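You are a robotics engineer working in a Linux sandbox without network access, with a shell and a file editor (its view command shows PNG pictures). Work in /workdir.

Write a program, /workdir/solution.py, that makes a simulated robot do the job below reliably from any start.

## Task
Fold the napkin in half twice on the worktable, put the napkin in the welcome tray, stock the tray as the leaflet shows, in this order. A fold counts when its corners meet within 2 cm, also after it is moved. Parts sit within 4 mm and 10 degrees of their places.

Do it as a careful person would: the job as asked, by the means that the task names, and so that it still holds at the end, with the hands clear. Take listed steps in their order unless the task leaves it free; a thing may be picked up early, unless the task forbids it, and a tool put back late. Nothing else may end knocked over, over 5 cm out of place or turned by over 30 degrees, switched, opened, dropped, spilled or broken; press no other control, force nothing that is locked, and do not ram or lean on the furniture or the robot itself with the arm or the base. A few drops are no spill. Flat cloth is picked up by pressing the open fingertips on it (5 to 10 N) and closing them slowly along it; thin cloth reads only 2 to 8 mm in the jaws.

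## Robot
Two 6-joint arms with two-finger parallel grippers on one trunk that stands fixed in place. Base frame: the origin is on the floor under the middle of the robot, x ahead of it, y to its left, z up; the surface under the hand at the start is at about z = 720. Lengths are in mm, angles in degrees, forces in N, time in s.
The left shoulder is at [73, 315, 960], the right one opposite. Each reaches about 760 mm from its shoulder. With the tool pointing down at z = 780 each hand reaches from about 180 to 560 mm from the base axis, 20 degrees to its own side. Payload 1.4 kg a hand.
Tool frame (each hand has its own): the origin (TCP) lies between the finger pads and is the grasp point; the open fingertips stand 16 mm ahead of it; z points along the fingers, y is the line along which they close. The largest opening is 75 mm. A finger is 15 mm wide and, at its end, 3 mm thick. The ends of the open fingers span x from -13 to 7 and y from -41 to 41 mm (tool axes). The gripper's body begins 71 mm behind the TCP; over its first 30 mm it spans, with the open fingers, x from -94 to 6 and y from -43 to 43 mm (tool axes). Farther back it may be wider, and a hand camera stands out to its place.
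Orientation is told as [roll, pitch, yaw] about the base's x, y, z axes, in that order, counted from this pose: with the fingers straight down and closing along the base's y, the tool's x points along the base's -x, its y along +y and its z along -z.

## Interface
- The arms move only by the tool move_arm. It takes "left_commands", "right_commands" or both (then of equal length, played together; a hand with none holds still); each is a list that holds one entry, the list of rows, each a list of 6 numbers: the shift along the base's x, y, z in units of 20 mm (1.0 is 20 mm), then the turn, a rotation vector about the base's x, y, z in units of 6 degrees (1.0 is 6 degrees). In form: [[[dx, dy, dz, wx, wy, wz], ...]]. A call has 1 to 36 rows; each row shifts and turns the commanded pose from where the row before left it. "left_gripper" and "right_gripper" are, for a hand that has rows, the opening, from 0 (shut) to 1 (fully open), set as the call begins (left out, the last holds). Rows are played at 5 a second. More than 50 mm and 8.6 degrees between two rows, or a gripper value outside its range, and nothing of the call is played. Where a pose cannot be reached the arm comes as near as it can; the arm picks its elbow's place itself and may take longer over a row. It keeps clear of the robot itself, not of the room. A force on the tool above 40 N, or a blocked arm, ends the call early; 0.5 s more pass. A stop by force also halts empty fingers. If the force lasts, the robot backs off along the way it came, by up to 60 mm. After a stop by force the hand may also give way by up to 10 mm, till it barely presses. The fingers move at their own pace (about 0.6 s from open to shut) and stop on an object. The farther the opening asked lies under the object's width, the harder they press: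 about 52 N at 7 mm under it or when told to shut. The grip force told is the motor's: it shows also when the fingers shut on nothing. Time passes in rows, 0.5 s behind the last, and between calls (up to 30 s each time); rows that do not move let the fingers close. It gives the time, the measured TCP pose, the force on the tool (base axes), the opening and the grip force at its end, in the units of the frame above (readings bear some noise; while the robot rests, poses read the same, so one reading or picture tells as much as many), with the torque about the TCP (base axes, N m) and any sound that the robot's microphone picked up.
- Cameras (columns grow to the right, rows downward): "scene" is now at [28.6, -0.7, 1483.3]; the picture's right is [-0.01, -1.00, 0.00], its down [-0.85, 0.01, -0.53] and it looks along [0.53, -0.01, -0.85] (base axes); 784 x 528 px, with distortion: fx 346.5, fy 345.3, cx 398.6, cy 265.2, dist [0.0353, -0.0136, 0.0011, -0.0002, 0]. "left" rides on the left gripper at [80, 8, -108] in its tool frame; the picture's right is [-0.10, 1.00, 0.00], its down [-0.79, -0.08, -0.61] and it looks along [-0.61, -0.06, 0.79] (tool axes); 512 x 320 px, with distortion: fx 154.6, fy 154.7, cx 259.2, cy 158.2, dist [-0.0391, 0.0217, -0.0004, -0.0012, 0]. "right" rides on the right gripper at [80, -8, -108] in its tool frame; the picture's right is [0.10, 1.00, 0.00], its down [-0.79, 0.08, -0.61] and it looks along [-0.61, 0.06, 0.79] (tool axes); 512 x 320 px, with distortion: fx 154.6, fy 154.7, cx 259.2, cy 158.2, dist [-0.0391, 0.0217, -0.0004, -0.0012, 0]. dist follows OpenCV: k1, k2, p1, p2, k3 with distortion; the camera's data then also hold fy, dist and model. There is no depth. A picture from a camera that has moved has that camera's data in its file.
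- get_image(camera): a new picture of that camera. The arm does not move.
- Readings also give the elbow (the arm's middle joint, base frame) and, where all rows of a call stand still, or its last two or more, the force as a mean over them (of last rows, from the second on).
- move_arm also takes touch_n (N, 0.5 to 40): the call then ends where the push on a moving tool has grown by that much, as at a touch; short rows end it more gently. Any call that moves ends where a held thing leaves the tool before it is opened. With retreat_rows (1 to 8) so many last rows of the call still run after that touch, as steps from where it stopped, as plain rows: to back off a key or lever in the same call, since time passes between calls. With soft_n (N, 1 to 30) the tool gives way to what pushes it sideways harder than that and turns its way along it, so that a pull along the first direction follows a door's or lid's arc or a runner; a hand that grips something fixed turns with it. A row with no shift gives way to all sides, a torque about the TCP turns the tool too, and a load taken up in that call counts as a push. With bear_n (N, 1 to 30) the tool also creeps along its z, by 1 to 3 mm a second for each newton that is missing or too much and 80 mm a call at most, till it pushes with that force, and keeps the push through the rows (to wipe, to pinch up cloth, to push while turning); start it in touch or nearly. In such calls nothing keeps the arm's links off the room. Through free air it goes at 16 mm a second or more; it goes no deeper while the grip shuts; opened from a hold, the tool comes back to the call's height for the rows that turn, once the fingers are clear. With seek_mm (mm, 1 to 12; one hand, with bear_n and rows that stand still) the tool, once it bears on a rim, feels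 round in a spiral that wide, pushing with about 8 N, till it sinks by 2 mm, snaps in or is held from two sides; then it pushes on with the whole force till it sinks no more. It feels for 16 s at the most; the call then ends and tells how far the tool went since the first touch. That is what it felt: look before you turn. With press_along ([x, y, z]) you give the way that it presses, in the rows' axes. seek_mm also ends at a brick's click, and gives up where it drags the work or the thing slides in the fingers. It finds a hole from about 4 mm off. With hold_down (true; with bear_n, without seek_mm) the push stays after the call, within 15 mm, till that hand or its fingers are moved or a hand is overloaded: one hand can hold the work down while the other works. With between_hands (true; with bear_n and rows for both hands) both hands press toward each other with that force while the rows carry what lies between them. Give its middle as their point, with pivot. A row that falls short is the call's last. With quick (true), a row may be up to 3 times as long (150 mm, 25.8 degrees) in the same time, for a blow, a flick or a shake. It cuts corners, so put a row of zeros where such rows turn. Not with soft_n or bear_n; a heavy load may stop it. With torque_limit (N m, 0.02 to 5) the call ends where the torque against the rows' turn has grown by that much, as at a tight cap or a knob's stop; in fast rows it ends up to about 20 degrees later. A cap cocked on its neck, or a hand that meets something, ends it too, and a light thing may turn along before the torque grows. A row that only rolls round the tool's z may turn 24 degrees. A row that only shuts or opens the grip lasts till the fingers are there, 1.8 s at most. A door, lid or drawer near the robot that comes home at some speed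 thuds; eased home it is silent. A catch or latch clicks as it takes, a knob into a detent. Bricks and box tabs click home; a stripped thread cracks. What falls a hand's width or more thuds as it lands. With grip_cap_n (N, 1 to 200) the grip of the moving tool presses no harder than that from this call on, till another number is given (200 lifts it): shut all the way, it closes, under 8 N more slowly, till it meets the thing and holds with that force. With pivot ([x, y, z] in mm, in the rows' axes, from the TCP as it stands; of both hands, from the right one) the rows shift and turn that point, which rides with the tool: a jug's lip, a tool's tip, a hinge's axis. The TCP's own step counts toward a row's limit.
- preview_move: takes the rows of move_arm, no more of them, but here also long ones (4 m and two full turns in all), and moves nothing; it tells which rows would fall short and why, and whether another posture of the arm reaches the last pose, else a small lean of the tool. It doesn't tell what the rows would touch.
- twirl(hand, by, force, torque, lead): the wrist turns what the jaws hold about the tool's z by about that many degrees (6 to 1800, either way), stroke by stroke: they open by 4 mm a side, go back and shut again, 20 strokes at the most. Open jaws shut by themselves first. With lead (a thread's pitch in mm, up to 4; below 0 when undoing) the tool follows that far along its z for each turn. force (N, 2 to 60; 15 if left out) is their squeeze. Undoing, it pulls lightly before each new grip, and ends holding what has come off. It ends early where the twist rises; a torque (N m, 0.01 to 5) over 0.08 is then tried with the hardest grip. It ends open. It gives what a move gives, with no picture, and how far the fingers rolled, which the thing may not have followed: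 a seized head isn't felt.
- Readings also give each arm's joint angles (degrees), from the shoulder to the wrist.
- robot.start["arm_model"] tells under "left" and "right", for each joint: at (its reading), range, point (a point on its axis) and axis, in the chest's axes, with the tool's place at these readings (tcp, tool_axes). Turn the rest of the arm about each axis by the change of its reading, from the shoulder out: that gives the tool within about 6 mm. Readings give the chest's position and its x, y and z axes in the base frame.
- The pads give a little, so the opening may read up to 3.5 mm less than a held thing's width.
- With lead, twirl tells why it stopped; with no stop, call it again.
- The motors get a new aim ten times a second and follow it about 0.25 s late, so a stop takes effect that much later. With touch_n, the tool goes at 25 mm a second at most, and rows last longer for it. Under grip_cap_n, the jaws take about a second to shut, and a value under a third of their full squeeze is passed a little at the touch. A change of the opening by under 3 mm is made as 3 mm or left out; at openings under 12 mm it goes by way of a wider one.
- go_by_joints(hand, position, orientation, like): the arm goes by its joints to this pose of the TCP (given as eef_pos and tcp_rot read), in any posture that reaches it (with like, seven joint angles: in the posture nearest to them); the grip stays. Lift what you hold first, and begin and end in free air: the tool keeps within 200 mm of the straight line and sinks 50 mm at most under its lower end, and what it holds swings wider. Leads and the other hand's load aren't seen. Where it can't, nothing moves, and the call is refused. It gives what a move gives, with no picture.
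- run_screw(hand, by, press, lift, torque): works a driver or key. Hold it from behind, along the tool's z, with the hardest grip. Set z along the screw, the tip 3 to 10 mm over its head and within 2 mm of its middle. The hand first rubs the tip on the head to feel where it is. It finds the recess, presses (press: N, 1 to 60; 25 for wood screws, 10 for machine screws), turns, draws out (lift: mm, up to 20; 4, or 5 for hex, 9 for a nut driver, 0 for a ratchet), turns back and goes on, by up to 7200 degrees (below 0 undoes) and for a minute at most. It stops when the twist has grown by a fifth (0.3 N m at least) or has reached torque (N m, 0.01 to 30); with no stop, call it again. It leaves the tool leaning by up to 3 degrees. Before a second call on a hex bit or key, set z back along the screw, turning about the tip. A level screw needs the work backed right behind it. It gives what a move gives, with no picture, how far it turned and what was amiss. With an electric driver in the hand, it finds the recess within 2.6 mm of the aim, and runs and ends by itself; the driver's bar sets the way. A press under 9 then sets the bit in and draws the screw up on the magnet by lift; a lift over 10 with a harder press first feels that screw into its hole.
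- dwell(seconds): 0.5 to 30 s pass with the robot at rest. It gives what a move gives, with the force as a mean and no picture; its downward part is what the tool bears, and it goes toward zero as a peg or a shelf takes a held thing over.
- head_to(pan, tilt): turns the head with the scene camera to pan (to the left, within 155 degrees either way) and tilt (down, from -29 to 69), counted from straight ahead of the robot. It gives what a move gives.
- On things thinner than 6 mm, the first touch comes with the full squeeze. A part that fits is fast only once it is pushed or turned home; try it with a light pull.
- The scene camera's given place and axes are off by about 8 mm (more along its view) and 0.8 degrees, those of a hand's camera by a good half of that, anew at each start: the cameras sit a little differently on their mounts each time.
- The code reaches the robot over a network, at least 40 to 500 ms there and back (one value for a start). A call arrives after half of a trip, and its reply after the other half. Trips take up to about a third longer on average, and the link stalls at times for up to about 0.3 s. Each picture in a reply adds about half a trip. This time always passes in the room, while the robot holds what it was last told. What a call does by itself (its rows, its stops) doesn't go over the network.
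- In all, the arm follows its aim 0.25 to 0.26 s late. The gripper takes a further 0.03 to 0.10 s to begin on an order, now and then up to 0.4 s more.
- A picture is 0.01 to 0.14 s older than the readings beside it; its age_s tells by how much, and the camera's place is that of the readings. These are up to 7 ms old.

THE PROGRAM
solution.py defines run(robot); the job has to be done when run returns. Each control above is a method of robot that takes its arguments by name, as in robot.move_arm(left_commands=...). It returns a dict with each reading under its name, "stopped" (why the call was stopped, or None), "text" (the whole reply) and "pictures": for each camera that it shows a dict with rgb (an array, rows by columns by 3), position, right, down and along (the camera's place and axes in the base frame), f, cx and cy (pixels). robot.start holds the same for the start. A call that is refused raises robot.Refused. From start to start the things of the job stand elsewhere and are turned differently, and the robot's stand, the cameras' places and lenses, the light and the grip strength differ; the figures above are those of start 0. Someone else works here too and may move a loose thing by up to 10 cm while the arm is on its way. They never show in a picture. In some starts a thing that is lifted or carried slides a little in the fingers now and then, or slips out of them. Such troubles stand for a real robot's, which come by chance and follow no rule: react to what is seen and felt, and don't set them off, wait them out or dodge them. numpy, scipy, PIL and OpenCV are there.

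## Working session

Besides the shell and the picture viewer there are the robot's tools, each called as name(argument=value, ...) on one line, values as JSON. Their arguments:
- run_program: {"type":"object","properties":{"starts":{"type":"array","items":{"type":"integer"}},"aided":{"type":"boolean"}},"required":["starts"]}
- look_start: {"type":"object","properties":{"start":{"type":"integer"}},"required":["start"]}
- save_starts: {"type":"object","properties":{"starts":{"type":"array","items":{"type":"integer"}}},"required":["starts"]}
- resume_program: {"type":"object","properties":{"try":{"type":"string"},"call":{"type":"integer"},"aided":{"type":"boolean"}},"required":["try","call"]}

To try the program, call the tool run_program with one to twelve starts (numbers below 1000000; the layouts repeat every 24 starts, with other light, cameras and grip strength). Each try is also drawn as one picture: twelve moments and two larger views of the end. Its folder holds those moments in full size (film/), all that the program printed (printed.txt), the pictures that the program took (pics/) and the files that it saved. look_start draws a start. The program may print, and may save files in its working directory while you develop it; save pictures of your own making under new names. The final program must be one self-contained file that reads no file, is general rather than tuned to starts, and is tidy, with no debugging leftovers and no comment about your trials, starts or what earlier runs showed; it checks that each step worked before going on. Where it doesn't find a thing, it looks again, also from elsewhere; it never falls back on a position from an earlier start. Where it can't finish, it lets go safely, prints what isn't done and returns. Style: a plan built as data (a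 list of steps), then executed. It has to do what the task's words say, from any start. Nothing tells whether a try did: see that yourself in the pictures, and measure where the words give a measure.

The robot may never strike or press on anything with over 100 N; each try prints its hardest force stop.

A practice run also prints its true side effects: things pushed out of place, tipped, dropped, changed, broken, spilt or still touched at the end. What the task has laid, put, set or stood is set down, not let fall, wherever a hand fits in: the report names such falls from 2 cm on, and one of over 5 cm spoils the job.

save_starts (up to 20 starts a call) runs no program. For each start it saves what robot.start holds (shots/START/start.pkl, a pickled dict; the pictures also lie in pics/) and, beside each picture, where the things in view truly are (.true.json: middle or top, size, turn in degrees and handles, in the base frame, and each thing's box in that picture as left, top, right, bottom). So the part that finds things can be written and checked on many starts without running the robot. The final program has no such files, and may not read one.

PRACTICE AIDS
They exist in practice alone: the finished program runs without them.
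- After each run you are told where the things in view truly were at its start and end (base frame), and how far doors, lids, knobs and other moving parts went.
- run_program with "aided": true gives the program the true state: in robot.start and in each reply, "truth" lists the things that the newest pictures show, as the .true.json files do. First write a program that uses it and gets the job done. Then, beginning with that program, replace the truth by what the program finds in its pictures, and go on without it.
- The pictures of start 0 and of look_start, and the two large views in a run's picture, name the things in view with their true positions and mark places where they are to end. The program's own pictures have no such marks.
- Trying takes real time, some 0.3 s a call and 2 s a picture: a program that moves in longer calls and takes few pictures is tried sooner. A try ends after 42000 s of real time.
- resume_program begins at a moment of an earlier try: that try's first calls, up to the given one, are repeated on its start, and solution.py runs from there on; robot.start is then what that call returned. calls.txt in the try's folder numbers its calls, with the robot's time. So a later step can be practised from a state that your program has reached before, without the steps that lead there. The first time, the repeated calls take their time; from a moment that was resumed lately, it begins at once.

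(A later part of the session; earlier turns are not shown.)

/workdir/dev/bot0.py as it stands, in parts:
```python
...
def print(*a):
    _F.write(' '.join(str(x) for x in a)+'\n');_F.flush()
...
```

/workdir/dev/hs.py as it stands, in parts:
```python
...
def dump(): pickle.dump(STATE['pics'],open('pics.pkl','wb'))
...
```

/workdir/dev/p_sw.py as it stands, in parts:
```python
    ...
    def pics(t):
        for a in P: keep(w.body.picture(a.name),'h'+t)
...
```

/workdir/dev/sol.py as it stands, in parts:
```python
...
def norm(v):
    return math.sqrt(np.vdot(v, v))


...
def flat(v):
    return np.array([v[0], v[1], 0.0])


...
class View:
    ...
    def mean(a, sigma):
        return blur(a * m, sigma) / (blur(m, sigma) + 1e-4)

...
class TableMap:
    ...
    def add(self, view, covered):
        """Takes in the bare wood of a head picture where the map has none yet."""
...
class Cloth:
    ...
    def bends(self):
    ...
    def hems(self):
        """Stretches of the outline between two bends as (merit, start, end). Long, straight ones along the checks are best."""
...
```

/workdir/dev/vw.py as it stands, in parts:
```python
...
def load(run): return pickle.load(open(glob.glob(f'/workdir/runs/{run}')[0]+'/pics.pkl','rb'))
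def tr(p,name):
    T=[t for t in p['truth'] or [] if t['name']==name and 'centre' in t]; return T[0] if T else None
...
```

```bash
cd /workdir/dev; cat > t127.py <<'EOF'
from vw import *
import collections
D=[]
for r in sorted(glob.glob('/workdir/runs/0[678][074]_*')):
    if r[14:17] not in('060','067','074','084'): continue
    try: P=pickle.load(open(r+'/pics.pkl','rb'))
    except Exception: continue
    S=[p for p in P if p.get('cloth') is not None and 'grips' in p and tr(p,'napkin')]
    offs=[p['cloth'].middle-tr(p,'napkin')['centre'] for p in S if tr(p,'napkin')['lies_open']>.85 or .46<tr(p,'napkin')['lies_open']<.52 and p.get('layers')==2]
    off=flat(np.median(offs,0)) if offs else None
    seen=set()
    for a,b in zip(S,S[1:]+[None]):
        t=tr(a,'napkin'); key=str(t['own_corners'])
        pin=a.get('pinches')
        if not pin or any(getattr(q,'exact',0) for q in pin) or pin[0].opening not in(50,34,36) or key in seen: continue
        seen.add(key); T=[x for x in a['truth'] if x['name']=='worktable']
        if not T: continue
        o=off if off is not None else np.array([-3,0,0.])
        D.append(dict(run=r[14:17]+r[-3:],n=a['n'],near=T[0]['top'][0]-400,cloth=a['cloth'],oc=np.array(t['own_corners'],float)+o,open=t['lies_open'],pin=pin,grips=a['grips'],view=a['view'],layers=a.get('layers'),after=b and tr(b,'napkin')['lies_open'],truth=a['truth'],parts=a.get('parts'),tray=a.get('tray')))
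pickle.dump(D,open('states.pkl','wb')); print(len(D))
EOF
python t127.py; cat > t128.py <<'EOF'
from vw import *
import collections
D=pickle.load(open('states.pkl','rb')); C=collections.Counter()
for d in D:
    c,oc=d['cloth'],d['oc']; B=c.bends()
    which=lambda p:(lambda x:x.argmin() if x.min()<32 else None)(np.linalg.norm((oc-p)[:,:2],axis=1))
    def good(a,b):
        i,j=which(a.point),which(b.point)
        if i is None or j is None or (i-j)%2==0: return False
        stacked=any(norm((oc[k]-oc[m])[:2])<30 for k in(i,j) for m in range(4) if m!=k)
        return norm(oc[i]-oc[j])>240 and not stacked
    exist=any(good(a,b) for a,b in itertools.combinations(B,2))
    H=c.hems(); rank=next((k for k,(m,a,b) in enumerate(H) if good(a,b)),None)
    pin=d['pin']; took=False
    if len(pin)==2:
        x=[np.linalg.norm((oc-q.point)[:,:2],axis=1) for q in pin]; took=(x[0].argmin()-x[1].argmin())%2==1 and max(x[0].min(),x[1].min())<50
    band='<.3' if d['open']<.3 else '<.5' if d['open']<.5 else '<.7' if d['open']<.7 else '>.7'
    C[band,'n']+=1; C[band,'exist']+=exist; C[band,'rank0']+=rank==0; C[band,'took']+=took; C[band,'rank0 not took']+=rank==0 and not took; C[band,'1hand']+=len(pin)==1
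    d['merit']=(H[0][0] if H else -99,rank==0)
for b in('<.3','<.5','<.7','>.7'): print(b,{k[1]:int(v) for k,v in C.items() if k[0]==b})
M=np.array([d['merit'] for d in D if .3<d['open']<.7])
for lo,hi in itertools.pairwise([-999,100,150,200,250,300,999]): s=(M[:,0]>lo)&(M[:,0]<=hi); print(lo,hi,s.sum(),M[s,1].mean().round(2))
EOF
python t128.py
```

```text
438
<.3 {'n': 66, 'exist': 0, 'rank0': 0, 'took': 0, 'rank0 not took': 0, '1hand': 10}
<.5 {'n': 117, 'exist': 19, 'rank0': 11, 'took': 23, 'rank0 not took': 7, '1hand': 25}
<.7 {'n': 112, 'exist': 73, 'rank0': 61, 'took': 54, 'rank0 not took': 23, '1hand': 11}
>.7 {'n': 143, 'exist': 140, 'rank0': 131, 'took': 137, 'rank0 not took': 6, '1hand': 3}
-999 100 12 0.08
100 150 39 0.05
150 200 40 0.18
200 250 52 0.54
250 300 40 0.4
300 999 42 0.43
```

```bash
cd /workdir; f(){ sed -n "/^\[$2 /,/^\[$3 /p" runs/084_start$1/log.txt | grep -vE "NAP " | cut -c1-250 | sed 's/np.float64//g; s/array//g; s/ mount.*//; s/resid \[[^]]*\]//; s/(the readings.*//'; echo; }; f 877 190 203; f 870 347 377 | grep -v "^.*look" ; f 864 247 262
```

```text
[190 616s 1285r] OBSERVE cpu 1.1 tray [ 0.7 -0.8] -0.1 [492.0, -287.0] 180.0
[190 616s 1285r] CLOTH area 0.21 sides [204.  71. 196. 124.] blunt [19.  9.  2. 20.] gaps [157, 131, 38, 19, 119, 168] xy 168 z [1, 1, 1, 16]
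[190 616s 1306r] PLAN 11 [('r', ([470., -91., 720.]), 112, -10)]
[193 648s 1326r]   look right fit 0.91 innov [ 0.4 -0.8  0.6] [ 0.2 -0.1  0.2]  at [465.4 -87.3 800.3] [112.1 -10.3  -0.1]
[199 656s 1348r]    stopped stopped in row 1 (right hand): the force on the tool passed its limit at 98 N 
[199 656s 1348r]   grip right 6.5 0.2N nib [477.6 -85.4 722.5] [112.4 -12.2  -1.7] F [0.6 0.4 5.1]
[200 658s 1353r]   grip right 1.5 59.1N nib [475.8 -86.8 723.5] [112.5 -12.4  -1.2] F [0.3 1.1 2.4]
[206 680s 1411r]   grip right 29.5 0.0N nib [554.1 -63.9 733.8] [109.5   1.2  -6.3] F [2.1 0.9 0.2]
[211 691s 1423r] OBSERVE cpu 1.2 tray [ 0.7 -0.8] -0.1 [492.0, -287.0] 180.0
[211 691s 1423r] CLOTH area 0.27 sides [179. 158. 172. 101.] blunt [ 5. 11. 13.  1.] gaps [70, 78, 66, 65, 127, 57] xy 126 z [1, 1, 17, 29]
[211 691s 1437r] PLAN 12 [('l', ([512.,  97., 720.]), -103, 0)]
[214 716s 1452r]   look left fit 0.86 innov [-0.6 -1.9  0.4] [ 0.3  0.1 -0.4]  at [507.4  92.  791.9] [-104.1   -1.8   -0.5]
[218 728s 1496r]   grip left 3.2 9.3N nib [510.1  97.4 719.8] [-103.    -0.3   -0.6] F [-2.5  0.6 11.2]
[224 750s 1553r]   grip left 30.0 0.0N nib [552.6 159.6 728.4] [-103.6    0.1    0.5] F [-8.3  2.4  1.5]
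[229 762s 1565r] OBSERVE cpu 1.2 tray [ 0.7 -0.9] -0.2 [492.0, -287.0] 180.0
[229 762s 1565r] CLOTH area 0.44 sides [305. 192. 199. 177.] blunt [10. 28. 31. 25.] gaps [182, 208, 65, 121, 122, 258] xy 257 z [2, 2, 22, 10]
[229 762s 1576r] PLAN 13 [('l', ([554., 157., 720.]), 49, 5), ('r', ([372.,  88., 720.]), 128, 15)]
[232 786s 1591r]   look left fit 0.87 innov [ 3.3  4.2 -2.1] [-0.3  0.5  0.2]  at [556.8 162.1 802.5] [48.   4.6  0.2]
[233 786s 1592r]   look right fit 0.61 innov [-1.9 -2.1 -4.1] [ 0.1  0.1 -0.5]  at [368.8  91.  804.6] [128.7  14.1   0.1]
[239 802s 1628r]   grip left 2.8 13.8N nib [550.2 157.8 714.5] [49.2  3.8  0.4] F [ 0.9  1.6 12.1] right 2.5 10.4N nib [366.5  81.4 720.5] [127.4  15.1   2.1] F [-5.5 -4.4 12.8]
[245 823s 1699r]   grip left 29.8 0.0N nib [299.1 114.7 724.6] [ 7.3  0.5 -0.3] F [ 0.  -0.2  1. ] right 30.2 0.0N nib [324.1 -48.8 721.6] [21.8  1.3  0.1] F [ 4.4  1.9 16.3]
[249 831s 1710r] OBSERVE cpu 1.3 tray [ 0.8 -0.9] -0.2 [492.0, -287.0] 180.0
[249 831s 1710r] CLOTH area 0.27 sides [223. 187. 159.  68.] blunt [2. 6. 2. 3.] gaps [35, 234, 172, 146, 139, 147] xy 234 z [21, 18, 1, 1]
[249 831s 1710r] PLAN 14 [('l', ([483.,  69., 720.]), 49, 0)]
[251 838s 1716r]   look left fit 0.86 innov [-0.6 -0.   2.9] [0.  0.2 0.2]  at [485.6  72.6 807.3] [48.  -0.3 -0.7]
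[256 849s 1728r]   grip left 1.8 58.9N nib [482.   71.8 717. ] [49.2  0.3  0.4] F [ 0.8  1.  12. ]
[262 870s 1777r]   grip left 29.8 0.0N nib [551.  163.9 727.7] [35.1  2.9 -3.9] F [-8.8  1.7  1.4]
[266 878s 1785r] OBSERVE cpu 1.2 tray [ 0.8 -0.9] -0.2 [492.0, -287.0] 180.0
[266 878s 1785r] CLOTH area 0.37 sides [238. 161. 311. 161.] blunt [49. 13. 33.  2.] gaps [147, 258, 270, 117, 368, 78] xy 365 z [-45, 6, 1, 1]
[266 878s 1790r] PLAN 15 [('l', ([517., 126., 720.]), 34, 0)]
[268 890s 1798r]   look left fit 0.89 innov [-1.4  1.7  1.7] [-0.1  0.1 -0.3]  at [522.9 127.5 807.5] [32.5  0.4 -1.4]
[273 904s 1829r]   grip left 3.2 23.6N nib [515.5 127.4 717.6] [34.4 -0.4  0.3] F [-2.3  0.9 11.2]
[279 926s 1893r]   grip left 30.2 0.1N nib [551.4 163.4 728.8] [33.6  3.6 -3.9] F [-4.1  1.1  0.5]
[283 933s 1901r] OBSERVE cpu 1.1 tray [ 0.8 -0.9] -0.2 [492.0, -287.0] 180.0
[283 933s 1901r] CLOTH area 0.40 sides [297. 137. 323. 140.] blunt [63. 26. 23.  4.] gaps [193, 247, 252, 153, 398, 83] xy 397 z [5, 5, 13, 1]
[283 933s 1906r] PLAN 16 [('l', ([537., 145., 720.]), 44, 0)]
[285 945s 1913r]   look left fit 0.86 innov [ 1.3 -1.4 -4.2] [ 0.3 -0.2  0.2]  at [538.6 143.1 797.5] [42.6 -0.9 -0.1]
[291 961s 1946r]   grip left 2.8 27.1N nib [535.8 146.9 714.1] [43.3 -0.8  0.2] F [-6.1  2.1  8.4]
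[297 982s 2004r]   grip left 29.8 0.0N nib [552.3 160.  727.4] [35.4  3.3 -4.3] F [-3.1  0.1  0. ]
[301 990s 2014r] OBSERVE cpu 1.1 tray [ 0.7 -0.9] -0.2 [492.0, -287.0] 180.0
[301 990s 2014r] CLOTH area 0.31 sides [356.  70. 326. 140.] blunt [91. 36.  8. 15.] gaps [163, 231, 241, 157, 385, 40] xy 384 z [5, 11, 24, 1]
[301 990s 2025r] PLAN 17 [('l', ([545., 150., 720.]), 50, 0), ('r', ([329.,   8., 720.]), 88, 0)]
[303 1010s 2037r]   look left fit 0.86 innov [ 0.3  0.4 -0. ] [0.1 0.1 0. ]  at [546.2 153.  803.1] [49.7 -0.5  0.2]
[304 1010s 2038r]   look right fit 0.77 innov [-0.2  1.2 -0.8] [-0.2 -0.5 -0.1]  at [329.3   8.9 800.7] [87.6 -0.2  0.2]
[310 1026s 2084r]   grip left 2.5 58.7N nib [544.8 150.9 714.8] [49.8 -0.4  0.4] F [-3.9  1.3  7.9] right 3.0 5.6N nib [338.5   6.5 720.1] [87.5 -0.3 -2.2] F [-2.1 -1.8 10.6]
[316 1044s 2163r]   grip left 29.5 0.0N nib [301.1 148.2 722.6] [21.2  0.3 -0.6] F [-0.8 -0.1  2.4] right 30.0 0.0N nib [297.4 -96.4 723.6] [66.2  0.4  0.6] F [-0.3 -0.3  1.6]
[320 1054s 2174r] OBSERVE cpu 1.2 tray [ 0.8 -0.9] -0.1 [492.0, -287.0] 180.0
[320 1054s 2174r] CLOTH area 0.28 sides [158. 308.  69. 224.] blunt [41. 41.  6. 28.] gaps [162, 112, 148, 214, 307, 58] xy 307 z [1, 5, 9, 8]
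[320 1054s 2186r] PLAN 18 [('l', ([385.,  67., 720.]), 15, 0)]
[322 1072s 2197r]   look left fit 0.73 innov [0.4 2.6 1.8] [-0.1  0.4 -0.3]  at [384.1  69.7 802.3] [14.  -1.  -0.2]
[325 1080s 2208r]   grip left 1.5 59.2N nib [385.4  68.6 718.8] [15.8  0.3  0.3] F [ 1.7 -0.5 11.6]
[331 1100s 2250r]   grip left 29.5 0.1N nib [549.3 158.8 729.2] [16.   8.2 -6.1] F [-7.3  0.9  1.7]
[335 1108s 2257r] OBSERVE cpu 1.2 tray [ 0.8 -0.9] -0.2 [492.0, -287.0] 180.0
[335 1108s 2257r] CLOTH area 0.45 sides [310. 101. 351. 181.] blunt [13. 10. 52. 51.] gaps [108, 207, 155, 263, 94, 357] xy 356 z [10, 15, 13, 1]
[335 1108s 2263r] PLAN 19 [('l', ([522., 135., 720.]), 38, 0), ('r', ([312.,  29., 720.]), 133, 0)]
[338 1124s 2274r]   look left fit 0.87 innov [-1.1  1.3  0.8] [-0.1 -0.2  0.1]  at [525.8 140.6 804.7] [38.3  0.1 -0.5]
[339 1124s 2277r]   look right fit 0.59 innov [ 3.8 -8.6 -5.8] [ 1.7  1.6 -0.5]  at [307.   28.2 802.2] [132.2   0.9   0.5]
[344 1141s 2322r]   grip left 2.2 59.2N nib [520.9 135.8 716.2] [38.8 -0.3  0.3] F [ 0.1  0.5 10.9] right 3.2 16.2N nib [317.   31.8 719. ] [133.1  -1.3  -1.7] F [-0.6 -0.6 11.1]
[351 1162s 2385r]   grip left 30.2 0.1N nib [299.  157.1 721.9] [20.9 -0.  -0.4] F [ 0.8 -0.7  2.8] right 29.8 0.0N nib [ 298.9 -100.   726.1] [66.   1.2  0.4] F [0.7 0.4 1.8]
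[355 1172s 2395r] OBSERVE cpu 1.2 tray [ 0.8 -0.9] -0.2 [492.0, -287.0] 180.0
[355 1172s 2395r] CLOTH area 0.45 sides [258. 224. 237. 182.] blunt [ 1.  6. 75. 42.] gaps [77, 166, 201, 246, 199, 293] xy 293 z [1, 1, -49, 1]
[355 1172s 2406r] PLAN 20 [('l', ([295., 148., 720.]), -81, 0), ('r', ([ 310., -109.,  720.]), 59, 15)]
[357 1191s 2418r]   look left fit 0.80 innov [-1.4 -4.3  0.4] [ 0.5 -0.1  0.5]  at [288.9 141.9 799.6] [-79.6  -0.7  -1.5]
[358 1191s 2418r]   look right fit 0.62 innov [-0.1  3.1  0.5] [-0.1  0.  -0.2]  at [ 308.1 -110.4  802.9] [58.3 13.8  1.1]
[361 1204s 2457r]   grip left 6.2 39.0N nib [285.9 149.  718.8] [-80.6  -0.4  -1.7] F [-1.4 -1.3 12.6] right 6.0 14.9N nib [ 310.2 -106.6  721.4] [59.2 15.5  0.7] F [-3.3 -1.3 18.2]
[368 1229s 2541r]   grip left 29.8 0.0N nib [301.3 184.  723.7] [-84.5   0.4   0.2] F [1.5 1.  0.9] right 30.2 0.1N nib [301.6 -87.9 724.4] [56.   0.8  0.3] F [-0.2 -0.1  2. ]
[372 1239s 2551r] OBSERVE cpu 1.2 tray [ 0.6 -0.8] -0.1 [492.0, -287.0] 180.0
[372 1239s 2551r] CLOTH area 0.43 sides [227. 272.  91. 220.] blunt [ 3. 11.  3.  2.] gaps [199, 149, 122, 211, 113, 254] xy 254 z [5, 1, 1, 0]
[372 1239s 2564r] PLAN 21 [('l', ([307., 159., 720.]), -98, 15), ('r', ([ 379., -100.,  720.]), 106, 0)]
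[375 1261s 2576r]   look left fit 0.75 innov [-0.8 -4.3  3. ] [0.6 0.2 0.8]  at [305.2 157.5 801.3] [-96.6  13.7  -2.2]
[376 1261s 2577r]   look right fit 0.82 innov [ 0.4 -0.3  0.2] [-0.  -0.2  0. ]  at [ 373.4 -103.9  807.4] [104.9   1.3   0.6]
[380 1268s 2586r]    stopped stopped in row 3 (right hand): the force on the tool passed its limit at 40 N 
[382 1275s 2603r]   grip left 7.0 35.1N nib [309.7 162.2 719.4] [-97.2  14.    0.1] F [-1.2  0.4  8.1] right 0.0 43.7N nib [ 387.6 -108.   743.6] [105.5  -4.3  -1.8] F [-3.8  0.5 29.2]
[384 1280s 2616r]   grip left 30.2 0.1N nib [318.9 154.1 752.2] [-99.4  15.5   2.9] F [ 0.   0.  -2.5] right 30.0 0.2N nib [ 350.7 -110.8  732.9] [109.5  12.9 -38. ] F [ 0.4 -0.9  1.9]
[385 1281s 2618r] TROUBLE the napkin is not in the fingers ['spread', 'lay', 'pinch', 'check_held']
[388 1290s 2625r] OBSERVE cpu 1.2 tray [ 0.8 -0.9] -0.2 [492.0, -287.0] 180.0
[388 1290s 2625r] CLOTH area 0.44 sides [229. 279. 100. 218.] blunt [ 1. 25.  1.  2.] gaps [198, 148, 120, 206, 114, 253] xy 253 z [5, 1, 1, 2]
[388 1290s 2631r] PLAN 23 [('l', ([323., 162., 720.]), -92, 15), ('r', ([288., -64., 720.]), 0, -5)]
[391 1306s 2643r]   look left fit 0.79 innov [-1.1 -4.  -1. ] [ 0.3 -0.3  0. ]  at [320.  162.5 798.2] [-91.6  13.7  -1.3]
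[392 1306s 2644r]   look right fit 0.89 innov [ 0.4 -1.1 -3.2] [-0.3 -0.4 -0. ]  at [294.2 -64.4 800.1] [-0.6 -5.5  1.7]
[397 1317s 2669r]   grip left 3.0 59.0N nib [323.  163.  717.9] [-92.3  14.7   0.2] F [-0.1  0.3 13.9] right 10.2 55.3N nib [290.9 -59.6 720.7] [ 0.7 -4.6  1. ] F [ 0.4 -1.1 11. ]
[404 1342s 2750r]   grip left 29.8 0.0N nib [298.  173.5 719.8] [-49.7  -0.1  -0.8] F [0.6 0.2 2.6] right 30.2 0.1N nib [294.5 -83.7 723.8] [ 4.9 -0.5  0.8] F [-0.2  0.2  2.2]
[405 1344s 2753r] LATE

[347 807s 1128r] OBSERVE cpu 1.9 tray [-1.1  1.7] 0.2 [494.0, -302.0] 30.0
[347 807s 1128r] CLOTH area 0.97 sides [291. 271. 293. 298.] blunt [ 7. 13.  7. 13.] gaps [284, 288, 291, 239, 384, 394] xy 394 z [1, 1, 1, 1]
[347 807s 1128r] PLAN 9 [('l', ([566., 184., 720.]), -91, 10), ('r', ([562., -66., 720.]), 89, 25)]
[355 824s 1144r]   MISS hover left op 44 -9.4 amp 0.22 believed -4.9 along -1.3 z 9.7 roll -1.7
[357 826s 1145r]   MISS hover right op 44 -1.3 amp 0.19 believed -2.1 along 1.0 z 14.8 roll -0.6
[362 831s 1158r]   MISS press left op 44 -3.9 amp 0.16 believed 0.0 along -3.8 z 1.2 roll -0.9
[362 831s 1158r]   MISS press right op 44 -3.4 amp 0.16 believed -6.3 along -1.7 z 0.6 roll -0.6
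[370 840s 1181r]   MISS press left op 44 4.8 amp 0.17 believed 8.3 along -2.8 z 0.4 roll -0.6
[370 840s 1181r]   MISS press right op 44 -2.7 amp 0.17 believed -2.1 along -2.4 z -0.9 roll -0.9
[372 844s 1188r]    stopped stopped in row 3 (left hand): the force on the tool passed its limit at 65 N 
[373 845s 1189r]   grip left 44.4 0.1N nib [565.9 187.  724.4] [-90.5   9.2  -1.9] F [-4.8  0.9  0.3] right 44.0 0.0N nib [568.3 -67.3 742.3] [90.3 25.1 -1.8] F [1.9 1.2 0.4]
[374 847s 1191r] TROUBLE stopped in row 3 (left hand): the force on the tool passed its limit at 65 N 
[377 856s 1199r] OBSERVE cpu 1.2 tray [-1.3  1.6] 0.1 [494.0, -302.0] 30.0

[247 569s 1171r] OBSERVE cpu 1.1 tray [ 1.4 -1.3] 0.4 [521.0, -337.0] 166.0
[247 569s 1171r] CLOTH area 0.50 sides [144. 289. 148. 296.] blunt [9. 5. 1. 6.] gaps [5, 3, 294, 296, 299, 291] xy 299 z [1, 2, 8, 7]
[247 569s 1171r] DID fold_once True gaps [5, 3, 294, 296, 299, 291] xy 299 z [1, 2, 8, 7]
[247 569s 1175r] PLAN 12 [('l', ([446., 144., 720.]), -63, 0), ('r', ([444., -46., 720.]), -5, 40)]
[249 581s 1184r]   look left fit 0.89 innov [-0.2  1.2  0.4] [ 0.  -0.   0.1]  at [445.4 140.  802.7] [-63.   -0.6  -0.5]
[250 581s 1185r]   look right fit 0.85 innov [-0.5  2.2  5.9] [-0.3  0.8 -0.4]  at [435.7 -48.2 804.4] [-5.3 38.9 -0.9]
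[255 594s 1218r]   grip left 19.6 0.0N nib [373.9 102.4 720. ] [18.1  1.2  0.1] F [5.3 1.5 8.8] right 19.8 0.2N nib [562.   66.6 721.5] [75.  40.9  0.6] F [-6.6 -3.8 11.5]
[259 604s 1230r] OBSERVE cpu 1.1 tray [ 1.5 -1.3] 0.4 [521.0, -337.0] 166.0
[259 604s 1230r] CLOTH area 0.50 sides [140. 295. 145. 298.] blunt [4. 6. 5. 3.] gaps [5, 3, 294, 296, 299, 291] xy 299 z [1, 2, 7, 6]
[259 604s 1230r] DID swivel False gaps [5, 3, 294, 296, 299, 291] xy 299 z [1, 2, 7, 6]
[260 604s 1233r] OBSERVE cpu 1.1 tray [ 1.5 -1.3] 0.4 [521.0, -337.0] 166.0
[260 604s 1233r] CLOTH area 0.50 sides [140. 296. 144. 297.] blunt [4. 5. 6. 2.] gaps [5, 3, 294, 296, 299, 291] xy 299 z [1, 2, 7, 6]
[260 604s 1233r] PLAN 12 [('l', ([339.,  75., 720.]), -12, 20), ('r', ([583.,  22., 720.]), -12, 35)]
[262 614s 1239r]   look left fit 0.86 innov [ 1.6  7.3 -4.6] [-0.1 -0.4 -0.3]  at [332.5  85.8 795.9] [-12.7  18.6   0.7]
```

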